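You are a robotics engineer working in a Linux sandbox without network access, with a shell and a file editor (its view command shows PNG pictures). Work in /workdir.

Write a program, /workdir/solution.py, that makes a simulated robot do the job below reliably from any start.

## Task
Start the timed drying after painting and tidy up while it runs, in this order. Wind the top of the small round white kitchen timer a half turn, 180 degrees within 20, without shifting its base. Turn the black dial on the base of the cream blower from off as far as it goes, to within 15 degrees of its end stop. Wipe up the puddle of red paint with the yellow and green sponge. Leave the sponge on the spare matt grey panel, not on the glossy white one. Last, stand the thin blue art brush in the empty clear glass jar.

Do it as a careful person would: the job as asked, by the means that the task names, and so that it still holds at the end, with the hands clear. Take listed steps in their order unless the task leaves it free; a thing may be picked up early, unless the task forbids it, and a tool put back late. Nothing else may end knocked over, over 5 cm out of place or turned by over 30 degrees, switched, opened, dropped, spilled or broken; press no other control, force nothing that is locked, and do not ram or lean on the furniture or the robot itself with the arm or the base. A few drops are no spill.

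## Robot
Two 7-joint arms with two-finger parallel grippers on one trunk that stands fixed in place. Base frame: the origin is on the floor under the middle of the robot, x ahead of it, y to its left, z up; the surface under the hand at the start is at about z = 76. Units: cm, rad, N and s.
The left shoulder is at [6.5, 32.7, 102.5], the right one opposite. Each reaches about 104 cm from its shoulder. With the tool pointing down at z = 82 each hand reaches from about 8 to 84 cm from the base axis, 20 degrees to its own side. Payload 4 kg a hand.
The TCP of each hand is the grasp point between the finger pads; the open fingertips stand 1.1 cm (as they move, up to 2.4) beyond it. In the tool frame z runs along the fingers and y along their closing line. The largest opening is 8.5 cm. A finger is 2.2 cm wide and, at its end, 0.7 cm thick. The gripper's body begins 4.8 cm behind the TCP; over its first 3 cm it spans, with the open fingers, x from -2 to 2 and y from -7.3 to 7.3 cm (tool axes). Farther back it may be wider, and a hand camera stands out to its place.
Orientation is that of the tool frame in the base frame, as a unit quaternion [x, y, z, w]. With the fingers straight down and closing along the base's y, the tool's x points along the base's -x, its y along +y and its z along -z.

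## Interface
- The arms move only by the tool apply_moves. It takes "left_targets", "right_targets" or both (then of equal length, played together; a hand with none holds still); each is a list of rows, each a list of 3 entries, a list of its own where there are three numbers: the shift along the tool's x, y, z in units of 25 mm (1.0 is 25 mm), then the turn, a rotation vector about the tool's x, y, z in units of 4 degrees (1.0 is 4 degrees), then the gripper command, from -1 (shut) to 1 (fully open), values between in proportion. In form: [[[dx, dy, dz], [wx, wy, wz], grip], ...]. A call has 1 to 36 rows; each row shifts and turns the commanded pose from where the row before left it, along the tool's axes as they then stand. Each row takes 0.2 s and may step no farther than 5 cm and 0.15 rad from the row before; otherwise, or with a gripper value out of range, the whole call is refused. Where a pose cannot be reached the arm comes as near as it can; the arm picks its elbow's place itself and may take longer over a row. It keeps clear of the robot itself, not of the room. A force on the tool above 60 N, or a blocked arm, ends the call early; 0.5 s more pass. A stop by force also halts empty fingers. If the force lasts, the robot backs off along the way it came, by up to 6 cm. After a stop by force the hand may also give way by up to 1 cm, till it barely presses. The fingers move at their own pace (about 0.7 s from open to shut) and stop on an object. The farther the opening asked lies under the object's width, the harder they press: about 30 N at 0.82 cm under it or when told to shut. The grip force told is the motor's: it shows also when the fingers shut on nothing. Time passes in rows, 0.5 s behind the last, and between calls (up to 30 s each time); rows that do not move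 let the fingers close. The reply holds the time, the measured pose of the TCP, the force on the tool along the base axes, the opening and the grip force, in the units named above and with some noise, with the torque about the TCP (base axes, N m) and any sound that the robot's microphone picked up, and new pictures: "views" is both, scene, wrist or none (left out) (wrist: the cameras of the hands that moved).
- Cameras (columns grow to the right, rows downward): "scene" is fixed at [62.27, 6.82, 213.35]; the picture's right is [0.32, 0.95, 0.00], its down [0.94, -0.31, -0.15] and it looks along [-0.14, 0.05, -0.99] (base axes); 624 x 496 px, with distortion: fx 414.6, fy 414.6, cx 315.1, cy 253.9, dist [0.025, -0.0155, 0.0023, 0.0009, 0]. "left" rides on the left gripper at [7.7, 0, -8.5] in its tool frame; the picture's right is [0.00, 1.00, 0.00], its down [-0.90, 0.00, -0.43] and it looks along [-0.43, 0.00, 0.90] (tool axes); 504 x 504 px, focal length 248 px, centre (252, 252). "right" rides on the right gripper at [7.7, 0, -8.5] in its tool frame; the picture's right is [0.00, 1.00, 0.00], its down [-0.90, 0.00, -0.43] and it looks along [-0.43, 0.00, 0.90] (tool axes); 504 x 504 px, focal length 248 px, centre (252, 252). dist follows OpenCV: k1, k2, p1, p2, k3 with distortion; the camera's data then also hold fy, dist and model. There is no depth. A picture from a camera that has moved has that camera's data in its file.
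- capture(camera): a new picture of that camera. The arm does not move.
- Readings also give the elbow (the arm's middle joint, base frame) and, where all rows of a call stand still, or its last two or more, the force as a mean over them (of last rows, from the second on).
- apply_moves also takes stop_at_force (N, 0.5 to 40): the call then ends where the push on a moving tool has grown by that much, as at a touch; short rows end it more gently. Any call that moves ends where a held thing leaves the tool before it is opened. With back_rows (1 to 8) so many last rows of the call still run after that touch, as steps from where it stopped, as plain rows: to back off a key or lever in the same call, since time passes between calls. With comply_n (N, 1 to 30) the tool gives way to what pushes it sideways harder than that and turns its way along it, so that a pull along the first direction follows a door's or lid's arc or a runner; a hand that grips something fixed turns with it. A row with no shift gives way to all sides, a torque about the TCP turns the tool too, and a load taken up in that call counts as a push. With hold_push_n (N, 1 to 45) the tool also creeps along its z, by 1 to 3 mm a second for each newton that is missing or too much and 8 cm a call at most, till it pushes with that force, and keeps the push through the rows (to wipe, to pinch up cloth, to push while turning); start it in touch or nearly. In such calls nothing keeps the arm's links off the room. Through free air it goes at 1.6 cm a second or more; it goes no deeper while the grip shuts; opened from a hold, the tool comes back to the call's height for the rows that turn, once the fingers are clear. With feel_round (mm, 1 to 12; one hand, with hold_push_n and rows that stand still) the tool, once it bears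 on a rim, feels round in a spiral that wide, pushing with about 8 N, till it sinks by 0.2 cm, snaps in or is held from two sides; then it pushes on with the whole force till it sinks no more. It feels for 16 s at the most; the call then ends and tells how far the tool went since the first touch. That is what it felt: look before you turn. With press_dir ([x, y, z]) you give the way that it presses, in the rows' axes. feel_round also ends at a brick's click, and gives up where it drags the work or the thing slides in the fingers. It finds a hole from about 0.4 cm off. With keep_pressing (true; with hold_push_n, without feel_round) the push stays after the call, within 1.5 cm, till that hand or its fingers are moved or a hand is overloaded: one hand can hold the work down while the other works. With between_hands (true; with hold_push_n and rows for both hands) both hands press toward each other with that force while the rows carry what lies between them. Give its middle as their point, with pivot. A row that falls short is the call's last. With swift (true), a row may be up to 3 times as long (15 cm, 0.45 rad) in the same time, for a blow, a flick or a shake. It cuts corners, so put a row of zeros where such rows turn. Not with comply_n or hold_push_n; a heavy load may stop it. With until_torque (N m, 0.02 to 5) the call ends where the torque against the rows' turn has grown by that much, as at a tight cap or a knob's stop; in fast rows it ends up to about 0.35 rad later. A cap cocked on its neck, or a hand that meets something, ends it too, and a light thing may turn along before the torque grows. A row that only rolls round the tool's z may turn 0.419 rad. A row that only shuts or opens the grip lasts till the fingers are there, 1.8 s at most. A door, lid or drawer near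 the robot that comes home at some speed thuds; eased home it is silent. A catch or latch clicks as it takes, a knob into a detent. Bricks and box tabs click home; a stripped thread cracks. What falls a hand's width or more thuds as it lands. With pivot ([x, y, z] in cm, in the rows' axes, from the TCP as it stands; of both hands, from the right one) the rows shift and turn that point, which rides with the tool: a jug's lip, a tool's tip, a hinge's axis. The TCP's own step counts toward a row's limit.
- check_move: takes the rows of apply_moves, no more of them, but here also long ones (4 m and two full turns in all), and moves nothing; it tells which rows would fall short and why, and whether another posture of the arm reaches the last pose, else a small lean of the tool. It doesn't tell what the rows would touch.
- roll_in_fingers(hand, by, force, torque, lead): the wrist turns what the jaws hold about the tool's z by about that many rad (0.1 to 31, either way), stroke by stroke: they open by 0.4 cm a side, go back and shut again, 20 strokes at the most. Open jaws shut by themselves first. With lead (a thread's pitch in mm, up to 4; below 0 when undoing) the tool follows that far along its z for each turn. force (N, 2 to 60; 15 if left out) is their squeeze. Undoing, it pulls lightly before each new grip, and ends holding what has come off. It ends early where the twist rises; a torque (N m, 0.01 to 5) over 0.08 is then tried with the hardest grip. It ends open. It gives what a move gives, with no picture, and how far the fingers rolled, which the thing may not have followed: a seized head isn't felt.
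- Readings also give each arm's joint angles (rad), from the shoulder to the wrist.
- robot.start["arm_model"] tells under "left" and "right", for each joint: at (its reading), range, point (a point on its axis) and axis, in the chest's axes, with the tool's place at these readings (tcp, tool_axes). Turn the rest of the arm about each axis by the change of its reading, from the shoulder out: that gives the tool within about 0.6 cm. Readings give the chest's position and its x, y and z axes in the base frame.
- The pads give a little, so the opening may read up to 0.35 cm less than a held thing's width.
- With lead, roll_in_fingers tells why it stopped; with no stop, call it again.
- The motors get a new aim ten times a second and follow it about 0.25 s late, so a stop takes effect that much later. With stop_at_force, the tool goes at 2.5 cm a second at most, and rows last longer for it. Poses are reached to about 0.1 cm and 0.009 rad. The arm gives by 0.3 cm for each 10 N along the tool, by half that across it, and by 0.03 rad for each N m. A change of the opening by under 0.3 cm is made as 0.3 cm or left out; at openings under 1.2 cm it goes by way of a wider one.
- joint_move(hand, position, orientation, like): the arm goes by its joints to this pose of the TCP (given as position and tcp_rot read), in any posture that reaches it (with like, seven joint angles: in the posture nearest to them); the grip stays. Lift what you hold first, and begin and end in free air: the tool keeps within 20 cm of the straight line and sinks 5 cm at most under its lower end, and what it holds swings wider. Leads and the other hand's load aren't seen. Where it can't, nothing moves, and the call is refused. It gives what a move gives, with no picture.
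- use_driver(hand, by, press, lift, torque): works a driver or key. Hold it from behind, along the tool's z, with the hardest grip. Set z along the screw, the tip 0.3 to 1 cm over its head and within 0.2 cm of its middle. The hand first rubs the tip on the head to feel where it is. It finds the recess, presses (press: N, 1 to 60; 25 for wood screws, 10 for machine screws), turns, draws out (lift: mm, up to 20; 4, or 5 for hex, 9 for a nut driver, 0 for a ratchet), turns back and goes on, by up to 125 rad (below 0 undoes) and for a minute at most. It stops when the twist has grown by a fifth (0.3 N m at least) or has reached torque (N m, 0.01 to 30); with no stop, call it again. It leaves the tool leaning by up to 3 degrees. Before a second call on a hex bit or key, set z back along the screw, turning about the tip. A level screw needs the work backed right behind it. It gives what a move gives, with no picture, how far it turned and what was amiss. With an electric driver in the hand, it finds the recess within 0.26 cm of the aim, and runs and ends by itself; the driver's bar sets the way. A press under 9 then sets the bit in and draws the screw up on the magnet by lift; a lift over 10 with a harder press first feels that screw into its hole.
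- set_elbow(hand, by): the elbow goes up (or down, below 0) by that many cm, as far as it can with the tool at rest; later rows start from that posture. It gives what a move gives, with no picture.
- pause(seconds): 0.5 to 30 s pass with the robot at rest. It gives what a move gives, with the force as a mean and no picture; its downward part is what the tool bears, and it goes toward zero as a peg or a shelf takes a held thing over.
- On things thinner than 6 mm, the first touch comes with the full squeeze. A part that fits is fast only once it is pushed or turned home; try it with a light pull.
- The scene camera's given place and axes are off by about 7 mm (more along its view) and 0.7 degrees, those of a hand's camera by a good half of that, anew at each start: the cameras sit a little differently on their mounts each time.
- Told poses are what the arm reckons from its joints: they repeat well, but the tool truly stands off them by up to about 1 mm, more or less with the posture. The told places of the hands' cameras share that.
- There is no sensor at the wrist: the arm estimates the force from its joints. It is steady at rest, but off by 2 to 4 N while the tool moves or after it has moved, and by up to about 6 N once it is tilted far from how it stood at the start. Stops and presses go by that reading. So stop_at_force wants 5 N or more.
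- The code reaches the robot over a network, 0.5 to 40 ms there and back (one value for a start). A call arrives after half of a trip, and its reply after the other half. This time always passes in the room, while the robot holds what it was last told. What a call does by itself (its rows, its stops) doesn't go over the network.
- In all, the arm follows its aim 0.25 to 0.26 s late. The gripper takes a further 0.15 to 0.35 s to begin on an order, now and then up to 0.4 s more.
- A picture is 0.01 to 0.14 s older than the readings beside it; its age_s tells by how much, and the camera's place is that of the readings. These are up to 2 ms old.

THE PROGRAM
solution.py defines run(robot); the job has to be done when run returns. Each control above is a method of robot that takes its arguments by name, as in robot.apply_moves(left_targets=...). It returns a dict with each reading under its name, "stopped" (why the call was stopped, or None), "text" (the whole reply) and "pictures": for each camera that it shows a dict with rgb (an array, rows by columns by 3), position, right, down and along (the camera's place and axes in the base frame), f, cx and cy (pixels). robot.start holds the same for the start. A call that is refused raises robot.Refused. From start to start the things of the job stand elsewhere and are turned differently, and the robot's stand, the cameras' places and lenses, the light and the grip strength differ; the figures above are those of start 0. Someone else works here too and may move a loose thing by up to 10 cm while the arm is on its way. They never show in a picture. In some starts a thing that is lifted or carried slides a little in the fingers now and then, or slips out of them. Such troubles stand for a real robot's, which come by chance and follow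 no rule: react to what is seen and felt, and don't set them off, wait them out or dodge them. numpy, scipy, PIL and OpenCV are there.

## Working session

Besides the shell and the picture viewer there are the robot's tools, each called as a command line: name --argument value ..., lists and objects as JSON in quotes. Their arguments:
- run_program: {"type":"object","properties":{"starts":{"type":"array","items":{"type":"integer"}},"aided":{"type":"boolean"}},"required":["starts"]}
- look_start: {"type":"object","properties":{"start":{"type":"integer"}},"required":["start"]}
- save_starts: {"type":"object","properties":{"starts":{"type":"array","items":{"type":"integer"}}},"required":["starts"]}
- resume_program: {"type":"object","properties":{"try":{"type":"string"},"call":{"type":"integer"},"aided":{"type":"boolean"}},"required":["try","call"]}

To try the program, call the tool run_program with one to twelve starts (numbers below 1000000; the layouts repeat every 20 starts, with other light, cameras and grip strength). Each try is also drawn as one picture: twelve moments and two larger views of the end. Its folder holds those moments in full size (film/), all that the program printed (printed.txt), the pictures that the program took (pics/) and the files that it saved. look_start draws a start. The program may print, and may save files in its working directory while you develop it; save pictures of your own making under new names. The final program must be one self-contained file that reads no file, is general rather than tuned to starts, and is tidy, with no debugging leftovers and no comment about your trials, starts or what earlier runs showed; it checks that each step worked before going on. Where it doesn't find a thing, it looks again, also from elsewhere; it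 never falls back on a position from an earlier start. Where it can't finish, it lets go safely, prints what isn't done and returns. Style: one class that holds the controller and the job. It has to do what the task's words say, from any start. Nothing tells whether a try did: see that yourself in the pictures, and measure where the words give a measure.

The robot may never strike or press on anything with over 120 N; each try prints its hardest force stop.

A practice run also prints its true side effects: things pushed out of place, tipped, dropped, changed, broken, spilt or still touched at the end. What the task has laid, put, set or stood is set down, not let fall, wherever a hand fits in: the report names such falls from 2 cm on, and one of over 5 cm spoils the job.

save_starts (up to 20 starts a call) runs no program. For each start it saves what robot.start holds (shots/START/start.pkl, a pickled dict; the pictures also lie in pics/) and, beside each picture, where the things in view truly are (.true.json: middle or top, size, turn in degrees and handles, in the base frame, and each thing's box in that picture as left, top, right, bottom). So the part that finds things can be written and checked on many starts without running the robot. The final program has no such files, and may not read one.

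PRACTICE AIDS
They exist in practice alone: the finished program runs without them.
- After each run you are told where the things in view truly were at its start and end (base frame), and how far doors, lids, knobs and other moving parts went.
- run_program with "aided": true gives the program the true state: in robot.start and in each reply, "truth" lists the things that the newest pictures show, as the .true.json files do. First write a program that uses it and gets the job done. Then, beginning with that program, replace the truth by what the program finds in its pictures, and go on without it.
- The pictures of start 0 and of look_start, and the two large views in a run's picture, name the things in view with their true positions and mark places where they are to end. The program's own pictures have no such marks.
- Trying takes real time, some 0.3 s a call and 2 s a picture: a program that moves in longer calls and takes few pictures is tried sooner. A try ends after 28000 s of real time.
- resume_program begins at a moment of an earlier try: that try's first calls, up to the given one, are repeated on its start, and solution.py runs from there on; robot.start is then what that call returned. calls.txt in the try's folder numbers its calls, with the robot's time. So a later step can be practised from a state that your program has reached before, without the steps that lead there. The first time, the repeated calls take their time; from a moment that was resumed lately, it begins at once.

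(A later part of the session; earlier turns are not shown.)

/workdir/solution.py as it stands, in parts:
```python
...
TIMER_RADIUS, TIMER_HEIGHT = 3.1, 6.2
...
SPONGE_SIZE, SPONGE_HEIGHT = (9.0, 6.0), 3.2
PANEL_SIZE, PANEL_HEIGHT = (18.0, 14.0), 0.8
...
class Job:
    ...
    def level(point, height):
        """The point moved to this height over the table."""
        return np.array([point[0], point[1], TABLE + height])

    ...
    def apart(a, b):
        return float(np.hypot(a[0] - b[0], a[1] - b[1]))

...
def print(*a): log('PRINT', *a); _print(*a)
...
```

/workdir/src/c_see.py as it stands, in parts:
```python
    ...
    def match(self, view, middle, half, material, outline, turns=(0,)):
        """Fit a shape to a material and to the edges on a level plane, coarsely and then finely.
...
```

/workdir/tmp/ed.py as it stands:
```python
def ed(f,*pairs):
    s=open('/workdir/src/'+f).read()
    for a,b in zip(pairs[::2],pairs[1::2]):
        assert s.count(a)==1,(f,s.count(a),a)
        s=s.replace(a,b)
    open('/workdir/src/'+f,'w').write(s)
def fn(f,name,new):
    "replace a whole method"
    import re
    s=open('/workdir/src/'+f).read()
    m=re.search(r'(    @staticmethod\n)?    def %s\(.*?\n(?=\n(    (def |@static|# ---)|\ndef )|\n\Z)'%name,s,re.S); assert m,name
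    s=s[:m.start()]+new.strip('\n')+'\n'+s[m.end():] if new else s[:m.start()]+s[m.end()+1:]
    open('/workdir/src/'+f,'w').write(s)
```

run_program --starts '[31,23,34,35,22,36]' --aided true

```text
start 31: the program ran to its end; ended at 114 s after 55 calls; force stops 0; side effects: sponge was laid on the spill, not wiped over it; picture: runs/021_start31/film.png
truly, at the start (base frame, cm): dial middle [60.2, 23.2, 80.8], turned to 0.0 degrees (shut 0.0, open 355.0); blower dial middle [91.8, 10.9, 81.3], turned to -0.0 degrees (shut 0.0, open 100.0); sponge middle [31.9, -5.6, 77.6]; bare panel top [31.4, -34.4, 76.8], turned -166.0 degrees; art brush middle [42.5, 62.0, 76.5], turned 142.0 degrees; rinsing jar middle [24.0, 35.6, 80.7], turned 175.0 degrees; large long pebble middle [49.2, -3.1, 76.8], turned 97.0 degrees; large long pebble middle [49.5, -5.8, 76.8], turned -49.0 degrees; speckled round pebble middle [49.7, 0.4, 76.8], turned -159.0 degrees; large angular pebble middle [50.8, -1.7, 77.0], turned 99.0 degrees; round pebble middle [50.6, -4.9, 76.7], turned -37.0 degrees; round pebble middle [49.5, 2.6, 77.0], turned 125.0 degrees; small veined angular pebble middle [49.8, -11.4, 76.8], turned 37.0 degrees; large veined round pebble middle [52.3, -3.6, 76.9], turned 54.0 degrees; angular pebble middle [52.3, -5.7, 76.8], turned 97.0 degrees; round pebble middle [51.8, 0.3, 76.8], turned -108.0 degrees
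truly, at the end (base frame, cm): dial middle [59.7, 23.2, 80.8], turned to 188.0 degrees (shut 0.0, open 355.0); blower dial middle [91.8, 10.9, 81.3], turned to -0.0 degrees (shut 0.0, open 100.0); sponge middle [31.9, -5.6, 77.6]; bare panel top [31.4, -34.4, 76.8], turned -166.0 degrees; art brush middle [42.5, 62.0, 76.5], turned 142.0 degrees; rinsing jar middle [24.0, 35.6, 80.7], turned 175.0 degrees; kitchen timer middle [59.7, 23.2, 77.7], turned 54.0 degrees; small round pebble middle [58.9, 12.0, 76.7], turned -137.0 degrees; speckled angular pebble middle [60.6, 11.8, 76.8], turned -110.0 degrees; long pebble middle [56.8, 12.1, 76.6], turned -156.0 degrees; speckled round pebble middle [62.3, 11.2, 76.8], turned 62.0 degrees; long pebble middle [58.0, 11.2, 76.7], turned 101.0 degrees; long pebble middle [55.2, 12.0, 76.7], turned 14.0 degrees; veined angular pebble middle [59.5, 10.6, 76.8], turned 143.0 degrees; speckled chipped pebble middle [56.3, 10.7, 76.8], turned 171.0 degrees; large angular pebble middle [52.9, 10.9, 77.1], turned -136.0 degrees
truly, parts that move: dial turns from 0 (shut) to 355 (open) degrees: 0 at the start, 0 to 189.3 on the way, 188 at the end; blower dial turns from 0 (shut) to 100 (open) degrees: -0 at the start, -0 to -0 on the way, -0 at the end

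start 23: the program ran to its end; ended at 114 s after 55 calls; force stops 0; side effects: sponge was laid on the spill, not wiped over it; picture: runs/021_start23/film.png
truly, at the start (base frame, cm): dial middle [71.0, -6.0, 80.8], turned to 0.0 degrees (shut 0.0, open 355.0); blower dial middle [91.8, 5.9, 81.3], turned to -0.0 degrees (shut 0.0, open 100.0); sponge middle [25.2, 10.1, 77.6]; bare panel top [33.1, -26.5, 76.8], turned 82.0 degrees; art brush middle [33.0, 36.1, 76.5], turned -22.0 degrees; rinsing jar middle [41.4, 22.8, 80.7], turned -12.0 degrees; measuring jug middle [73.0, -68.0, 98.2], turned -30.0 degrees; sorting dish middle [55.0, -43.5, 77.4], turned -90.0 degrees; veined round pebble middle [49.1, 6.0, 76.7], turned 66.0 degrees; chipped pebble middle [50.6, 6.0, 76.8], turned 111.0 degrees; round pebble middle [49.4, -34.8, 76.7], turned 66.0 degrees; round pebble middle [50.0, 4.4, 76.9], turned -29.0 degrees; round pebble middle [52.3, -35.0, 76.8], turned 47.0 degrees; large angular pebble middle [52.9, 5.9, 77.1], turned -136.0 degrees; veined angular pebble middle [50.9, -34.0, 76.9], turned 114.0 degrees; veined round pebble middle [54.1, -34.6, 77.0], turned -78.0 degrees
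truly, at the end (base frame, cm): dial middle [71.0, -5.8, 80.8], turned to 191.0 degrees (shut 0.0, open 355.0); blower dial middle [91.8, 5.9, 81.3], turned to -0.0 degrees (shut 0.0, open 100.0); sponge middle [25.2, 10.1, 77.6]; art brush middle [33.0, 36.1, 76.5], turned -22.0 degrees; rinsing jar middle [41.4, 22.8, 80.7], turned -12.0 degrees; small veined angular pebble middle [62.3, -5.8, 76.7], turned -66.0 degrees; small round pebble middle [62.7, -3.3, 76.6], turned 93.0 degrees; small round pebble middle [62.6, -8.1, 76.6], turned 116.0 degrees; speckled round pebble middle [61.3, -4.3, 77.0], turned -109.0 degrees; large speckled angular pebble middle [61.2, -7.0, 76.9], turned 99.0 degrees; round pebble middle [61.8, -2.2, 76.8], turned 173.0 degrees; round pebble middle [61.6, -9.4, 76.9], turned 4.0 degrees; speckled round pebble middle [62.4, -0.1, 76.8], turned 71.0 degrees; veined angular pebble middle [62.4, -11.0, 76.7], turned -44.0 degrees; angular pebble middle [60.2, -2.7, 76.7], turned 149.0 degrees; speckled chipped pebble middle [60.5, -0.9, 77.0], turned -149.0 degrees
truly, parts that move: dial turns from 0 (shut) to 355 (open) degrees: 0 at the start, 0 to 191.3 on the way, 191 at the end; blower dial turns from 0 (shut) to 100 (open) degrees: -0 at the start, -0 to -0 on the way, -0 at the end

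start 34: the program ran to its end; ended at 119 s after 57 calls; force stops 0; side effects: sponge was laid on the spill, not wiped over it; picture: runs/021_start34/film.png
truly, at the start (base frame, cm): dial middle [75.0, -1.2, 80.8], turned to 0.0 degrees (shut 0.0, open 355.0); blower dial middle [91.8, 5.9, 81.3], turned to -0.0 degrees (shut 0.0, open 100.0); sponge middle [39.6, -13.1, 77.6]; bare panel top [33.9, -40.0, 76.8], turned 54.0 degrees; art brush middle [28.3, 51.8, 76.5], turned -84.0 degrees; rinsing jar middle [44.3, 20.2, 80.7], turned -164.0 degrees; large long pebble middle [49.5, -10.8, 76.8], turned -49.0 degrees; large long pebble middle [49.2, -8.1, 76.8], turned 97.0 degrees; round pebble middle [50.6, -9.9, 76.7], turned -37.0 degrees; small round pebble middle [51.0, -11.9, 76.6], turned 17.0 degrees; small veined angular pebble middle [49.8, -16.4, 76.8], turned 37.0 degrees; large angular pebble middle [50.8, -6.7, 77.0], turned 99.0 degrees; small long pebble middle [48.9, -17.4, 76.6], turned -97.0 degrees; small veined angular pebble middle [48.9, -6.1, 76.7], turned 70.0 degrees; angular pebble middle [52.3, -10.7, 76.8], turned 97.0 degrees; large speckled angular pebble middle [50.0, -18.4, 77.0], turned 53.0 degrees
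truly, at the end (base frame, cm): dial middle [74.8, -1.1, 80.8], turned to 187.4 degrees (shut 0.0, open 355.0); blower dial middle [91.8, 5.9, 81.3], turned to -0.0 degrees (shut 0.0, open 100.0); sponge middle [39.6, -13.1, 77.6]; bare panel top [33.9, -40.0, 76.8], turned 54.0 degrees; art brush middle [28.3, 51.8, 76.5], turned -84.0 degrees; rinsing jar middle [44.3, 20.2, 80.7], turned -164.0 degrees; kitchen timer middle [74.8, -1.1, 77.7], turned 35.0 degrees; speckled round pebble middle [62.4, -0.1, 76.8], turned 71.0 degrees; round pebble middle [61.8, -2.2, 76.8], turned 173.0 degrees; veined angular pebble middle [62.3, 2.8, 76.8], turned -55.0 degrees; veined angular pebble middle [61.6, 1.4, 76.9], turned 167.0 degrees; speckled round pebble middle [61.3, -4.3, 77.0], turned -109.0 degrees; small veined angular pebble middle [62.3, -5.8, 76.7], turned -66.0 degrees; speckled chipped pebble middle [60.5, -0.9, 77.0], turned -149.0 degrees; veined chipped pebble middle [61.3, 4.4, 76.8], turned -166.0 degrees; round pebble middle [60.2, 0.9, 76.7], turned 120.0 degrees
truly, parts that move: dial turns from 0 (shut) to 355 (open) degrees: 0 at the start, 0 to 188.6 on the way, 187.4 at the end; blower dial turns from 0 (shut) to 100 (open) degrees: -0 at the start, -0 to -0 on the way, -0 at the end

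start 35: the program ran to its end; ended at 120 s after 60 calls; force stops 0; side effects: sponge was laid on the spill, not wiped over it; picture: runs/021_start35/film.png
truly, at the start (base frame, cm): dial middle [77.1, 3.5, 80.8], turned to 0.0 degrees (shut 0.0, open 355.0); blower dial middle [91.8, 5.9, 81.3], turned to -0.0 degrees (shut 0.0, open 100.0); sponge middle [25.8, -11.6, 77.6]; bare panel top [32.9, -37.4, 76.8], turned -97.0 degrees; art brush middle [37.9, 42.7, 76.5], turned 86.0 degrees; rinsing jar middle [27.0, 12.5, 80.7], turned -149.0 degrees; large long pebble middle [49.2, -8.1, 76.8], turned 97.0 degrees; large long pebble middle [49.5, -10.8, 76.8], turned -49.0 degrees; speckled round pebble middle [49.7, -4.6, 76.8], turned -159.0 degrees; round pebble middle [50.6, -9.9, 76.7], turned -37.0 degrees; large angular pebble middle [50.8, -6.7, 77.0], turned 99.0 degrees; round pebble middle [49.5, -2.4, 77.0], turned 125.0 degrees; large speckled angular pebble middle [50.0, -18.4, 77.0], turned 53.0 degrees; veined round pebble middle [49.1, 6.0, 76.7], turned 66.0 degrees; large veined round pebble middle [52.3, -8.6, 76.9], turned 54.0 degrees; angular pebble middle [52.3, -10.7, 76.8], turned 97.0 degrees
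truly, at the end (base frame, cm): dial middle [77.3, 3.7, 80.8], turned to 188.7 degrees (shut 0.0, open 355.0); blower dial middle [91.8, 5.9, 81.3], turned to -0.0 degrees (shut 0.0, open 100.0); sponge middle [25.8, -11.6, 77.6]; bare panel top [32.9, -37.4, 76.8], turned -97.0 degrees; art brush middle [37.9, 42.7, 76.5], turned 86.0 degrees; rinsing jar middle [27.0, 12.5, 80.7], turned -149.0 degrees; kitchen timer middle [77.3, 3.7, 77.7], turned 145.0 degrees; speckled round pebble middle [62.3, 6.2, 76.8], turned 62.0 degrees; veined angular pebble middle [62.3, 2.8, 76.8], turned -55.0 degrees; veined chipped pebble middle [61.3, 4.4, 76.8], turned -166.0 degrees; speckled angular pebble middle [60.6, 6.8, 76.8], turned -110.0 degrees; veined angular pebble middle [61.6, 1.4, 76.9], turned 167.0 degrees; speckled round pebble middle [62.4, -0.1, 76.8], turned 71.0 degrees; veined angular pebble middle [59.5, 5.6, 76.8], turned 143.0 degrees; large long pebble middle [59.8, 3.4, 76.8], turned 128.0 degrees; round pebble middle [60.2, 0.9, 76.7], turned 120.0 degrees
truly, parts that move: dial turns from 0 (shut) to 355 (open) degrees: 0 at the start, 0 to 189.6 on the way, 188.7 at the end; blower dial turns from 0 (shut) to 100 (open) degrees: -0 at the start, -0 to -0 on the way, -0 at the end

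start 22: the program ran to its end; ended at 117 s after 55 calls; force stops 0; side effects: sponge was laid on the spill, not wiped over it; picture: runs/021_start22/film.png
truly, at the start (base frame, cm): dial middle [70.5, -8.1, 80.8], turned to 0.0 degrees (shut 0.0, open 355.0); blower dial middle [91.8, 5.9, 81.3], turned to -0.0 degrees (shut 0.0, open 100.0); sponge middle [33.1, -8.4, 77.6]; bare panel top [30.2, -33.2, 76.8], turned -160.0 degrees; art brush middle [40.6, 63.9, 76.5], turned -33.0 degrees; rinsing jar middle [44.6, 18.2, 80.7], turned 107.0 degrees; measuring jug middle [73.0, -68.0, 98.2], turned -30.0 degrees; sorting dish middle [55.0, -43.5, 77.4], turned -90.0 degrees; veined round pebble middle [49.1, 6.0, 76.7], turned 66.0 degrees; chipped pebble middle [50.6, 6.0, 76.8], turned 111.0 degrees; round pebble middle [50.0, 4.4, 76.9], turned -29.0 degrees; large angular pebble middle [52.9, 5.9, 77.1], turned -136.0 degrees; long pebble middle [55.2, 7.0, 76.7], turned 14.0 degrees; veined angular pebble middle [51.9, 3.6, 76.7], turned 40.0 degrees; speckled round pebble middle [50.0, 2.7, 76.7], turned -142.0 degrees; angular pebble middle [54.7, 5.0, 76.8], turned 112.0 degrees
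truly, at the end (base frame, cm): dial middle [70.4, -8.3, 80.8], turned to 190.4 degrees (shut 0.0, open 355.0); blower dial middle [91.8, 5.9, 81.3], turned to -0.0 degrees (shut 0.0, open 100.0); sponge middle [33.1, -8.4, 77.6]; bare panel top [30.2, -33.2, 76.8], turned -160.0 degrees; art brush middle [40.6, 63.9, 76.5], turned -33.0 degrees; rinsing jar middle [44.6, 18.2, 80.7], turned 107.0 degrees; kitchen timer middle [70.4, -8.3, 77.7], turned 31.0 degrees; small round pebble middle [62.6, -8.1, 76.6], turned 116.0 degrees; round pebble middle [61.6, -9.4, 76.9], turned 4.0 degrees; small veined angular pebble middle [62.3, -5.8, 76.7], turned -66.0 degrees; veined angular pebble middle [62.4, -11.0, 76.7], turned -44.0 degrees; large speckled angular pebble middle [61.2, -7.0, 76.9], turned 99.0 degrees; speckled round pebble middle [61.3, -4.3, 77.0], turned -109.0 degrees; small round pebble middle [62.7, -3.3, 76.6], turned 93.0 degrees; small round pebble middle [61.8, -12.1, 76.6], turned 109.0 degrees; large angular pebble middle [60.3, -11.5, 76.9], turned 79.0 degrees
truly, parts that move: dial turns from 0 (shut) to 355 (open) degrees: 0 at the start, 0 to 191 on the way, 190.4 at the end; blower dial turns from 0 (shut) to 100 (open) degrees: -0 at the start, -0 to -0 on the way, -0 at the end

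start 36: the program ran to its end; ended at 118 s after 55 calls; force stops 0; side effects: sponge was laid on the spill, not wiped over it; picture: runs/021_start36/film.png
truly, at the start (base frame, cm): dial middle [74.2, -8.1, 80.8], turned to 0.0 degrees (shut 0.0, open 355.0); blower dial middle [91.8, 5.9, 81.3], turned to -0.0 degrees (shut 0.0, open 100.0); sponge middle [24.2, 5.8, 77.6]; bare panel top [33.9, -31.0, 76.8], turned 144.0 degrees; art brush middle [44.8, 25.3, 76.5], turned -104.0 degrees; rinsing jar middle [28.0, 35.7, 80.7], turned -172.0 degrees; measuring jug middle [73.0, -68.0, 98.2], turned -30.0 degrees; sorting dish middle [55.0, -43.5, 77.4], turned -90.0 degrees; round pebble middle [49.4, -34.8, 76.7], turned 66.0 degrees; round pebble middle [52.3, -35.0, 76.8], turned 47.0 degrees; veined angular pebble middle [50.9, -34.0, 76.9], turned 114.0 degrees; veined round pebble middle [54.1, -34.6, 77.0], turned -78.0 degrees; round pebble middle [49.4, -33.0, 76.7], turned -12.0 degrees; angular pebble middle [52.2, -33.6, 76.8], turned -104.0 degrees; speckled long pebble middle [57.3, -34.9, 76.7], turned -146.0 degrees; speckled chipped pebble middle [56.1, -33.8, 76.8], turned -170.0 degrees
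truly, at the end (base frame, cm): dial middle [74.1, -8.2, 80.8], turned to 192.7 degrees (shut 0.0, open 355.0); blower dial middle [91.8, 5.9, 81.3], turned to -0.0 degrees (shut 0.0, open 100.0); sponge middle [24.2, 5.8, 77.6]; bare panel top [33.9, -31.0, 76.8], turned 144.0 degrees; art brush middle [44.8, 25.3, 76.5], turned -104.0 degrees; rinsing jar middle [28.0, 35.7, 80.7], turned -172.0 degrees; lid middle [86.0, -17.0, 84.6], turned -90.0 degrees; small veined angular pebble middle [62.3, -5.8, 76.7], turned -66.0 degrees; veined angular pebble middle [62.4, -11.0, 76.7], turned -44.0 degrees; round pebble middle [61.6, -9.4, 76.9], turned 4.0 degrees; large speckled angular pebble middle [61.2, -7.0, 76.9], turned 99.0 degrees; speckled round pebble middle [61.3, -4.3, 77.0], turned -109.0 degrees; small round pebble middle [61.8, -12.1, 76.6], turned 109.0 degrees; round pebble middle [61.8, -2.2, 76.8], turned 173.0 degrees; large angular pebble middle [60.3, -11.5, 76.9], turned 79.0 degrees; gravel cup middle [73.0, -23.0, 80.3], turned -90.0 degrees
truly, parts that move: dial turns from 0 (shut) to 355 (open) degrees: 0 at the start, 0 to 193.2 on the way, 192.7 at the end; blower dial turns from 0 (shut) to 100 (open) degrees: -0 at the start, -0 to -0 on the way, -0 at the end
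```

```bash
cd /workdir; cat src/c_see.py
```

```text
    # ------------------------------------------------------------------ pictures

    def make_view(self, hand, picture):
        return {"hand": hand, "position": np.array(picture["position"], float),
                "axes": np.array([picture["right"], picture["down"], picture["along"]], float),
                "focus": picture["f"], "centre": np.array([picture["cx"], picture["cy"]]) - 0.5,
                "rgb": cv2.GaussianBlur(picture["rgb"].astype(np.float32) + 3, (0, 0), 0.6)}

    def table_samples(self, view):
        """The colours on the table's plane that aren't dark, their tints, and which are washed out."""
        patch, _ = self.rectify(view, [58, 0, TABLE], (36, 60), 0.5)
        usable = cv2.erode(patch[..., 1], np.ones((3, 3))) > 60
        colours, peaks = cv2.blur(patch, (3, 3))[usable], cv2.dilate(patch.max(axis=2), np.ones((3, 3)))[usable]
        return colours, np.log(colours[:, [0, 2]] / colours[:, [1]]), peaks > WASHED_OUT

    def learn_tint(self, hand, views):
        """The table's tint in this camera: the bluest of those that are common on its plane."""
        colours, tints, washed_out = map(np.concatenate, zip(*map(self.table_samples, views)))
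        counts, edges, _ = np.histogram2d(*tints.T, bins=34, range=[[-0.34, 0.34]] * 2,
                                          weights=colours[:, 1] ** 3 * ~washed_out)
        counts = cv2.blur(counts, (3, 3))
        common = edges[np.argwhere(counts > 0.08 * counts.max())] + 0.01
        tint = common[np.diff(common).argmax()]
        for _ in range(5):
            tint = np.median(tints[(np.linalg.norm(tints - tint, axis=1) < 0.05) & ~washed_out], axis=0)
        self.table_tint[hand] = tint

    def balance(self, view):
        """The view with its colours divided by the table's; a fourth channel marks what is washed out."""
        rgb, tint = view["rgb"], self.table_tint[view["hand"]]
        colours, tints, washed_out = self.table_samples(view)
        reds = colours[(np.linalg.norm(tints - tint, axis=1) < 0.06) | washed_out, 0]
        red = np.median(reds) if len(reds) > 50 else np.percentile(rgb[..., 0], 70)
        table = red * np.exp([0, -tint[0], tint[1] - tint[0]])
        return {**view, "rgb": np.float32(np.dstack([rgb / table, rgb.max(axis=2) > WASHED_OUT]))}

    def project(self, view, points):
        local = (points - view["position"]) @ view["axes"].T - self.mount_error[view["hand"]]
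        pixels = local[..., :2] / np.maximum(local[..., 2:], 1e-3) * view["focus"] + view["centre"]
        return np.clip(pixels, -1e4, 1e4).astype(np.float32)

    def sample(self, view, points):
        return cv2.remap(view["rgb"], self.project(view, points), None, cv2.INTER_LINEAR)

    def rectify(self, view, middle, half, cell, axes=((1, 0, 0), (0, 1, 0))):
        """The view resampled on a plane (level unless axes are given), and each cell's place."""
        a, b = (np.arange(-round(h / cell), round(h / cell) + 1) * cell for h in np.broadcast_to(half, 2))
        points = np.array(middle) + a[:, None, None] * axes[0] + b[None, :, None] * axes[1]
        return self.sample(view, points), points

    def calibrate(self, hand, views):
        """Find how the camera sits on its mount from the outline of the open fingertips.

        Returns how clearly both fingers stood out.
        """
        light = np.log(np.max([view["rgb"][..., 1] for view in views], axis=0).clip(0.1, 0.9))
        gap = self.opening(hand) / 2
        corners = np.array([[-1.1, gap, -1.6], [-1.1, gap, 1.0], [1.05, gap, 1.0],
                            [1.05, gap + 0.7, 1.0], [1.05, gap + 0.7, 0.5]])
        edges = np.stack([corners[:-1], corners[1:]], axis=1)
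        turn, shift = self.mounts[hand]
        edges = np.concatenate([edges, edges[:, ::-1] * [1, -1, 1]]) @ turn.T + shift
        along = np.diff(edges[..., :2] / edges[..., 2:], axis=1)
        outward = along[..., ::-1] * [1, -1] / np.linalg.norm(along, axis=2, keepdims=True)
        outward = np.repeat(outward, 8, axis=1).reshape(-1, 2)
        points = (edges[:, :1] + np.linspace(0.15, 0.85, 8)[:, None] * np.diff(edges, axis=1)).reshape(-1, 3)
        error = np.zeros(3)
        for step, count, blur in ((0.12, 13, 2.0), (0.04, 5, 1.0), (0.01, 5, 0.8)):
            errors = error + step * np.mgrid[(slice(-count, count + 1),) * 3].reshape(3, -1).T
            moved = points - errors[:, None]
            pixels = moved[..., :2] / moved[..., 2:] * views[0]["focus"] + views[0]["centre"]
            soft = cv2.GaussianBlur(light, (0, 0), blur)
            outer, inner = (cv2.remap(soft, np.float32(pixels + reach * outward), None, cv2.INTER_LINEAR)
                            for reach in (blur, -blur))
            contrast = (outer - inner).reshape(len(errors), 2, -1).mean(axis=2).clip(0).prod(axis=1)
            error = errors[contrast.argmax()]
        self.mount_error[hand] = error
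        return np.sqrt(contrast.max())

    @staticmethod
    def ramp(values, zero, one):
        return np.clip((values - zero) / (one - zero), 0, 1)

    def colours(self, patch):
        """How much each cell looks like each material, from 0 to 1; washed out, it may be any bright one."""
        red, green, blue, washed_out = np.moveaxis(patch + np.float32([0.02, 0.02, 0.02, 0]), -1, 0)
        warm, cool, ramp = np.log(red / green), np.log(blue / green), self.ramp
        pale = ramp(warm - cool, 0.05, 0.15) * ramp(warm - cool, 0.42, 0.32) * ramp(green, 0.42, 0.55)
        pale, sponge = np.maximum(pale, 0.85 * washed_out), ramp(warm, 0.0, -0.2) * ramp(cool, -0.12, -0.3)
        return {"washed out": washed_out,
                "table": np.maximum(ramp(np.hypot(warm, cool), 0.12, 0.06) * ramp(green, 0.45, 0.6), washed_out),
                "pale": pale,
                "grey or green": np.maximum(pale * ramp(green, 1.3, 1.15) * ramp(green, 0.6, 0.75), sponge),
                "dark on pale": (1 + ramp(green, 0.56, 0.4) - pale) / 2,
                "green": sponge,
                "red": ramp(warm, 0.3, 0.6) * ramp(cool, -0.12, -0.04) * ramp(red, 0.35, 0.5),
                "blue": ramp(cool, 0.05, 0.22) * ramp(warm, -0.45, -0.3) * ramp(cool + warm, 0.01, 0.11),
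                "brown": ramp(warm - cool, 0.25, 0.7)}

    @staticmethod
    def edges(light):
        """Each cell's edge as the cosine and sine of twice its direction, fading where there is none."""
        x, y = np.gradient(light)
        edges = cv2.blur(np.dstack([x * x - y * y, 2 * x * y]), (3, 3))
        return edges / (np.linalg.norm(edges, axis=2, keepdims=True) + 7e-5)

    def match(self, view, middle, half, material, outline, turns=(0,)):
        """Fit a shape to a material and to the edges on a level plane, coarsely and then finely.

        The outline is a radius or a rectangle's size.  Returns its place, heading and score.
        """
        size = np.max(outline) * (2 if np.isscalar(outline) else 1)
        for cell in (size / 24, size / 70):
            border = max(0.2 * size, 1.3)
            count = int((0.62 * size + border) / cell)
            patch, points = self.rectify(view, middle, np.add(half, count * cell), cell)
            seen, in_view = self.colours(patch), cv2.erode(np.uint8(patch[..., 1] > 0), np.ones((7, 7)))
            fields = np.dstack([seen[material], np.maximum(1 - seen[material], 0.85 * seen["washed out"]),
                                self.edges(np.log(patch[..., 0] + 0.05))]) * in_view[..., None]
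            a, b = np.mgrid[-count:count + 1, -count:count + 1] * cell
            found = []
            for turn in turns:
                if np.isscalar(outline):
                    beyond = np.hypot(a, b) - outline
                else:
                    x, y, _ = self.direction(turn)
                    beyond = np.maximum(abs(a * x + b * y) - outline[0] / 2, abs(b * x - a * y) - outline[1] / 2)
                inside, rim = self.ramp(beyond, cell, -cell), self.ramp(abs(beyond), 1.5 * cell, 0)
                around = self.ramp(beyond, border + cell, border - cell) - inside
                shapes = np.dstack([inside / inside.sum(), around / around.sum(),
                                    self.edges(beyond / cell) * rim[..., None] / rim.sum()])
                fits = [cv2.filter2D(fields[..., k], -1, shapes[..., k])[count:-count, count:-count] for k in range(4)]
                scores = np.sqrt((fits[0] + fits[1] - 1).clip(0) * (fits[2] + fits[3]).clip(0))
                found.append((scores.max(), turn, scores))
            score, heading, scores = max(found, key=lambda entry: entry[0])
            places = points[count:-count, count:-count]
            middle = places[np.unravel_index(scores.argmax(), scores.shape)]
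            half = 2.5 * cell
            turns = heading + np.arange(-7.5, 8, 1.5) if len(turns) > 1 else turns
        weights = np.maximum(scores - score + 0.02, 0)
        return {"place": np.tensordot(weights, places, 2) / weights.sum(), "heading": heading, "score": score}

    def see_timer(self, view, near, half):
        return self.match(view, self.level(near, TIMER_HEIGHT - 0.8), half,
                          "pale", TIMER_RADIUS - 0.1)

    def see_dial(self, view, near, half):
        """A dark disc on the pale base; its heading is that of the white pointer.

        Between the fingers the base lies in shade, and the step in brightness round the disc tells it.
        """
        middle, headings = self.level(near, DIAL_HEIGHT - 0.7), np.arange(0, 360, 2)
        ways = np.array([self.direction(heading) for heading in headings])

        def light(points):
            return self.sample(view, points)[..., :3].mean(axis=2) + 0.02

        if np.max(half) > 2:
            found = self.match(view, middle, half, "dark on pale", DIAL_RADIUS + 0.05)
        else:
            places = self.rectify(view, middle, half, 0.06)[1].reshape(-1, 3)
            inner, outer = (light(places[:, None] + (DIAL_RADIUS + out) * ways[::3]) for out in (-0.12, 0.2))
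            scores = (np.log(outer / inner) / 0.25).clip(-1, 1).mean(axis=1)
            found = {"place": places[scores > scores.max() - 0.05].mean(axis=0), "score": scores.max()}
        spokes = light(found["place"] + 0.7 * UP + np.linspace(0.45, 1.1, 8)[:, None] * ways[:, None]).mean(axis=1)
        return {**found, "heading": headings[sum(np.roll(spokes, k) for k in range(-3, 4)).argmax()]}

    def see_sponge(self, view, near, half):
        return self.match(view, self.level(near, SPONGE_HEIGHT - 0.3), half,
                          "green", SPONGE_SIZE, range(0, 180, 12))

    def see_panel(self, view, near, half):
        return self.match(view, self.level(near, PANEL_HEIGHT), half,
                          "grey or green", PANEL_SIZE, range(0, 180, 12))

    def see_jar(self, view, near, half):
        """The glass shows by thin dark lines and by edges: its rim and, seen from aslant, its two sides."""
        cell, count, margin = 0.15, 34, 60
        patch, points = self.rectify(view, self.level(near, JAR_HEIGHT - 0.6), np.add(half, margin * cell), cell)
        light = np.log(patch[..., 1] + 0.05)
        lines = self.ramp(cv2.morphologyEx(light, cv2.MORPH_BLACKHAT, np.ones((9, 9))), 0.08, 0.35)
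        edges = self.edges(light)

        x, y = np.mgrid[-count:count + 1, -count:count + 1] * cell
        off, twice = abs(np.hypot(x, y) - JAR_RADIUS + 0.15), 2 * np.arctan2(y, x)
        ring, beside = self.ramp(off, 0.25, 0.05), (off > 0.55) & (off < 1.3)
        rims = cv2.filter2D(lines, -1, ring / ring.sum() - 1.5 * beside / beside.sum())
        for part, wave in enumerate((np.cos(twice), np.sin(twice))):
            rims += cv2.filter2D(edges[..., part], -1, wave * (off < 0.3) / (off < 0.3).sum())
        rims, places = rims[margin:-margin, margin:-margin].ravel(), points[margin:-margin, margin:-margin]
        best = np.argsort(rims)[-3000:]
        places, camera = places.reshape(-1, 3)[best], view["position"]
        across = np.cross(places - camera, UP)
        across /= np.linalg.norm(across, axis=1, keepdims=True) + 1e-6
        twice = 2 * np.arctan2(across[:, 1], across[:, 0])

        def upright(field, out):
            line = (places + out * across)[:, None] - np.linspace(0.5, 6, 12)[:, None] * UP - camera
            cells = (camera + line * (places[0, 2] - camera[2]) / line[..., 2:] - points[0, 0]) / cell
            return cv2.remap(field, np.float32(cells[..., 1::-1]), None, cv2.INTER_LINEAR).mean(axis=1)

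        dark = [upright(lines, side * (JAR_RADIUS - 0.3)) - upright(lines, side * (JAR_RADIUS + 0.9))
                - upright(lines, side * 1.5) for side in (1, -1)]
        edged = [(upright(edges, side * (JAR_RADIUS - 0.1)).T * [np.cos(twice), np.sin(twice)]).sum(axis=0)
                 for side in (1, -1)]
        scores = 0.6 * rims[best] + 0.3 * (np.minimum(*dark).clip(0) + np.minimum(*edged).clip(0))
        return {"place": places[scores.argmax()], "score": scores.max()}

    def see_brush(self, view, near, half, axes=None, foot=None):
        """The brush's foot and the way to its tip.

        It lies on the table, or is held in the plane of two axes with its tip along the first
        and its foot near the given one.
        """
        cell, lying = 0.12, axes is None
        if lying:
            near, axes = self.level(near, 0.5), np.eye(3)[:2]
        patch, points = self.rectify(view, near, np.add(half, BRUSH_LENGTH / 2), cell, axes)
        blue = self.colours(cv2.blur(patch, (2, 2), anchor=(0, 0)))["blue"]
        _, labels, stats, _ = cv2.connectedComponentsWithStats(np.uint8(blue > 0.4))
        found = []
        for label in np.flatnonzero(stats[1:, cv2.CC_STAT_AREA] * cell ** 2 > 1.5) + 1:
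            cells = points[labels == label]
            middle = cells.mean(axis=0)
            variances, ways = np.linalg.eigh(np.cov(cells.T))
            if variances[2] > 1.5 ** 2 and variances[1] < 0.5 ** 2:
                found += [self.fit_brush(view, middle, way, np.cross(way, np.cross(*axes)), foot)
                          for way in (ways[:, 2], -ways[:, 2]) if lying or way @ axes[0] > 0.5]
        return max(found, key=lambda brush: brush["score"], default=None)

    def fit_brush(self, view, middle, way, across, foot):
        """Slide the brush along a line: a blue handle that thickens, a bare ferrule, a narrow brown tuft."""
        cell = 0.1
        patch, points = self.rectify(view, middle, (24, 1.1), cell, (way, across))
        seen = self.colours(patch)
        blue, width = seen["blue"][:, 8:15].max(axis=1), seen["blue"][:, 4:19].sum(axis=1) * cell
        brown = (seen["brown"][:, 8:15].max(axis=1) - seen["brown"][:, [0, -1]].max(axis=1)).clip(0)
        at = np.arange(-2, BRUSH_LENGTH + 1, cell)
        handle, bristles = (at > 0) & (at < HANDLE_LENGTH), (at > FERRULE_END) & (at < BRUSH_LENGTH)
        ferrule = (at > HANDLE_LENGTH) & (at < FERRULE_END)
        scores = np.correlate(blue, np.where(handle, 1, -1) / handle.sum())
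        feet = points[:len(scores), 11] - at[0] * way
        if foot is None:
            scores += np.correlate(brown, (bristles * 0.5 - ferrule * 0.25) / bristles.sum())
        else:
            scores -= 0.015 * abs((feet - foot) @ way)
        best = scores.argmax()
        shown = np.flatnonzero(handle & (blue[best:best + len(at)] > 0.3))
        taper = np.corrcoef(shown, width[best + shown])[0, 1] if foot is None and len(shown) > 50 else 0
        return {"place": feet[best] + way * BRUSH_LENGTH / 2, "foot": feet[best], "way": way,
                "score": scores[best] + 0.25 * taper, "heading": np.degrees(np.arctan2(way[1], way[0]))}

    def see_puddle(self, view, near, half):
        """The largest patch of wet red paint on the table, as its outline; a glare may lie in it."""
        cell = 0.2
        patch, points = self.rectify(view, self.level(near, 0), half, cell)
        seen = self.colours(patch)
        red = cv2.morphologyEx(np.uint8(seen["red"] > 0.4), cv2.MORPH_CLOSE, np.ones((5, 5)))
        found = []
        for contour in cv2.findContours(red, cv2.RETR_EXTERNAL, cv2.CHAIN_APPROX_SIMPLE)[0]:
            hull = cv2.convexHull(contour)
            area = cv2.contourArea(hull) * cell ** 2
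            if area > 4:
                inside = cv2.fillConvexPoly(np.zeros_like(red), hull, 1)
                around = cv2.dilate(inside, np.ones((17, 17))) > cv2.dilate(inside, np.ones((7, 7)))
                if seen["table"][around].mean() > 0.55:
                    outline = points[hull[:, 0, 1], hull[:, 0, 0]]
                    found.append({"place": points[inside > 0].mean(axis=0), "outline": outline, "score": area})
        return max(found, key=lambda puddle: puddle["score"], default=None)
```

```bash
cd /workdir; sed -n '/def on_panel/,/def paint_left/p' src/d_job.py; cat mk.sh
```

```text
    def on_panel(self, points, margin):
        panel = self.find("panel")
        axes = np.array([self.direction(panel["heading"] + turn) for turn in (0, 90)])
        return np.all(abs((points - panel["place"]) @ axes.T) < np.array(PANEL_SIZE) / 2 - margin, axis=-1)

    def panel_stayed(self, view):
        """Whether the panel's outline is where it was, as far as it shows past the sponge."""
        patch, points = self.rectify(view, self.known["panel"]["place"], 14, 0.25)
        seen = self.colours(patch)
        beside = self.on_panel(points, -3) & ~self.on_panel(points, -1.2)
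        wrong = (seen["table"] * self.on_panel(points, 1.2) + seen["pale"] * beside) * (1 - seen["washed out"])
        return wrong.sum() * 0.25 ** 2 < 9

    def ground(self, point):
        return PANEL_HEIGHT if self.on_panel(point, 0) else 0

    def take_sponge(self):
        """The hand that holds the sponge, after picking it up if need be."""
        if not self.taken_from:
            hand = self.close_in("sponge", self.plan_sponge, 0.8)
            self.taken_from[hand] = self.at[hand]
            self.fingers(hand, SPONGE_SIZE[1] - 2.2)
            self.lift(hand, CARRY_GAP)
            self.check_sponge(hand)
        return next(iter(self.taken_from))

    def check_sponge(self, hand):
        """The sponge's green top has to show between the pads.  Returns the view."""
        view = self.look(hand)
        position, axes = self.pose(hand)
        patch, _ = self.rectify(view, position + 2 * axes[:, 0], (1.5, 1.0), 0.2, axes.T[:2])
        self.check(self.colours(patch)["green"].mean() > 0.5 and self.state[hand + "_grasp_force"] > 1.5,
                   "the sponge isn't in the fingers")
        return view

    def sponge_room(self, position, heading):
        """How far the hand and the sponge in it stay from whatever stands tall."""
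        return min(self.clearance(position, heading, 0, SPONGE_SIZE[1]),
                   self.gap(position - 1.6 * UP + np.outer([-2.3, 2.3], self.direction(heading)), 3.7))

    def carry_sponge(self, hand, place, heading):
        """Take the sponge over a place: just above the table, unless the way there is too tight."""
        start, old_heading, _ = self.at[hand]
        goal = self.level(place, SPONGE_HEIGHT + CARRY_GAP)
        heading = self.unwound(hand, goal, heading)
        way = np.linspace(np.r_[start[:2], goal[2], old_heading], np.r_[goal, heading], 15)
        rooms = [self.sponge_room(point[:3], point[3]) for point in way]
        if min(rooms) < min(rooms[0] - 0.2, rooms[-1] - 0.2, 1.2):
            high = SPONGE_HEIGHT + JAR_HEIGHT + 2
            self.move(hand, self.level(start, high), (self.level(goal, high), heading, 0), rest=0)
        self.travel(hand, goal, heading, 0, height=SPONGE_HEIGHT + CARRY_GAP)
        return self.check_sponge(hand)

    def plan_peering(self, hand, place):
        """A place short of the given one, and the heading, from which the camera sees it past the sponge."""
        start, old_heading, _ = self.at[hand]
        options = []
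        for heading in range(-120, 121, 10):
            short = self.level(place - 7.5 * self.direction(heading), SPONGE_HEIGHT + CARRY_GAP)
            ease = min(self.posture(hand, short, heading, 0)[1] / 0.1, self.sponge_room(short, heading) / 2, 1)
            options.append((self.apart(short, start) / 20 + abs(heading - old_heading) / 400 - ease * 3, short, heading))
        return min(options, key=lambda option: option[0])[1:]

    def obstacles(self, view, puddle):
        """The places round the puddle where something other than the sponge lies on the table."""
        patch, points = self.rectify(view, puddle["place"], 13, 0.25)
        seen = self.colours(patch)
        paint = cv2.fillConvexPoly(np.zeros(patch.shape[:2], np.uint8),
                                   np.int32((puddle["outline"] - points[0, 0])[:, 1::-1] / 0.25), 1)
        sponge = cv2.dilate(np.uint8(seen["green"] > 0.8), np.ones((17, 17)))
        taken = (seen["table"] < 0.3) & (cv2.dilate(paint, np.ones((7, 7))) == 0) & (sponge == 0)
        return points[cv2.erode(np.uint8(taken), np.ones((2, 2))) > 0]

    def plan_wipe(self, hand, outline, obstacles):
        """The heading and the turning points of a to-and-fro wipe that covers the paint and meets the least."""
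        length, width = SPONGE_SIZE
        options = []
        for heading in range(-120, 121, 10):
            axes = np.array([self.direction(heading), self.direction(heading + 90)])
            low, high = (outline @ axes.T).min(axis=0), (outline @ axes.T).max(axis=0)
            middle = (low + high) / 2
            for overrun in (3.0, 2.0, 1.0):
                swing = np.maximum((high - low - SPONGE_SIZE) / 2 + [0.8, overrun], [0.3, 2.0])
                swept = np.all(np.abs(obstacles @ axes.T - middle) < swing + [length / 2 + 0.5, width / 2 + 0.5], 1)
                corners = [self.level((middle + swing * signs) @ axes, SPONGE_HEIGHT)
                           for signs in ((-1, -1), (-1, 1), (1, 1), (1, -1))]
                room = min(self.sponge_room(corner, heading) for corner in corners)
                cost = swept.sum() / 8 + 6 * max(0, 1.5 - room) - overrun + swing[0] + abs(heading) / 90
                options.append((cost, heading, corners))
        return min(options, key=lambda option: option[0])[1:]

    def wipe_puddle(self):
        puddle = self.find("puddle")
        hand = self.plan_sponge(self.find("sponge"))[0]
        self.travel(hand, self.level(puddle["place"], 24) - [3, 0, 0], 0, 8)
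        view = self.look(hand)
        puddle = self.spot("puddle", view, puddle["place"], 12) or puddle
        if "jar" in self.known:
            self.spot("jar", view, self.known["jar"]["place"], 12)
        obstacles, paint = self.obstacles(view, puddle), puddle["outline"]
        hand = self.take_sponge()
        for _ in range(4):
            heading, (a, b, c, d) = self.plan_wipe(hand, paint, obstacles)
            self.carry_sponge(hand, a, heading)
            idle = self.force(hand)[2]
            self.move(hand, a + 0.5 * UP, step=1.5, rest=0)
            for depth in (0.35, 0.55, 0.75):
                self.move(hand, a - depth * UP, step=0.4, pressing=True, rest=2)
                if self.force(hand)[2] - idle > 5:
                    break
            path = [corner - depth * UP for corner in (b, c, d, a, b, d, c, a)]
            self.check(self.move(hand, *path, step=1.8, pressing=True), "the wipe was cut short")
            self.lift(hand, CARRY_GAP + depth)
            view = self.carry_sponge(hand, *self.plan_peering(hand, puddle["place"]))
            paint = self.paint_left(view, puddle)
            if len(paint) == 0:
                return
        raise RuntimeError("some paint is still on the table")

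    def paint_left(self, view, puddle):
#!/bin/sh
cd /workdir
cat src/a_head.py src/b_move.py src/c_see.py src/d_job.py > final.py
if [ "$1" = final ]; then cp final.py solution.py; else cat final.py src/z_dev.py > solution.py; fi
python -m py_compile solution.py && wc -l final.py
```

```bash
cd /workdir; cat > tmp/e.py <<'E'
from ed import *
ed('d_job.py','''            options.append((self.apart(short, start) / 20 + abs(heading - old_heading) / 400 - ease * 3, short, heading))
''','''            effort = self.apart(short, start) / 20 + abs(heading - old_heading) / 400
            options.append((effort - 3 * ease, short, heading))
''')
ed('c_see.py','''        return self.match(view, self.level(near, TIMER_HEIGHT - 0.8), half,
                          "pale", TIMER_RADIUS - 0.1)
''','''        return self.match(view, self.level(near, TIMER_HEIGHT - 0.8), half, "pale", TIMER_RADIUS - 0.1)
''','''        return self.match(view, self.level(near, SPONGE_HEIGHT - 0.3), half,
                          "green", SPONGE_SIZE, range(0, 180, 12))
''','''        return self.match(view, self.level(near, SPONGE_HEIGHT - 0.3), half, "green", SPONGE_SIZE, range(0, 180, 12))
''','''        return self.match(view, self.level(near, PANEL_HEIGHT), half,
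                          "grey or green", PANEL_SIZE, range(0, 180, 12))
''','''        return self.match(view, self.level(near, PANEL_HEIGHT), half, "grey or green", PANEL_SIZE, range(0, 180, 12))
''')
E
(cd tmp; python e.py); ./mk.sh final; awk 'length>120{print FILENAME": "FNR": "length}' solution.py; python -m pyflakes solution.py 2>&1 | head; python - <<'E'
import re
s=open('/workdir/solution.py').read()
for n in re.findall(r'def (\w+)',s)+re.findall(r'\b([A-Z][A-Z_]{2,})\b',s.split('class Job')[0]):
    if len(re.findall(r'\b'+n+r'\b',s))<2: print('once',n)
for n in set(re.findall(r'self\.(\w+) = ',s)):
    if len(re.findall(r'self\.'+n+r'\b',s))<2: print('attr',n)
E
```

```text
1153 final.py
python3.13: No module named pyflakes
once __init__
once see_timer
once see_dial
once see_sponge
once see_panel
once see_jar
once see_puddle
```

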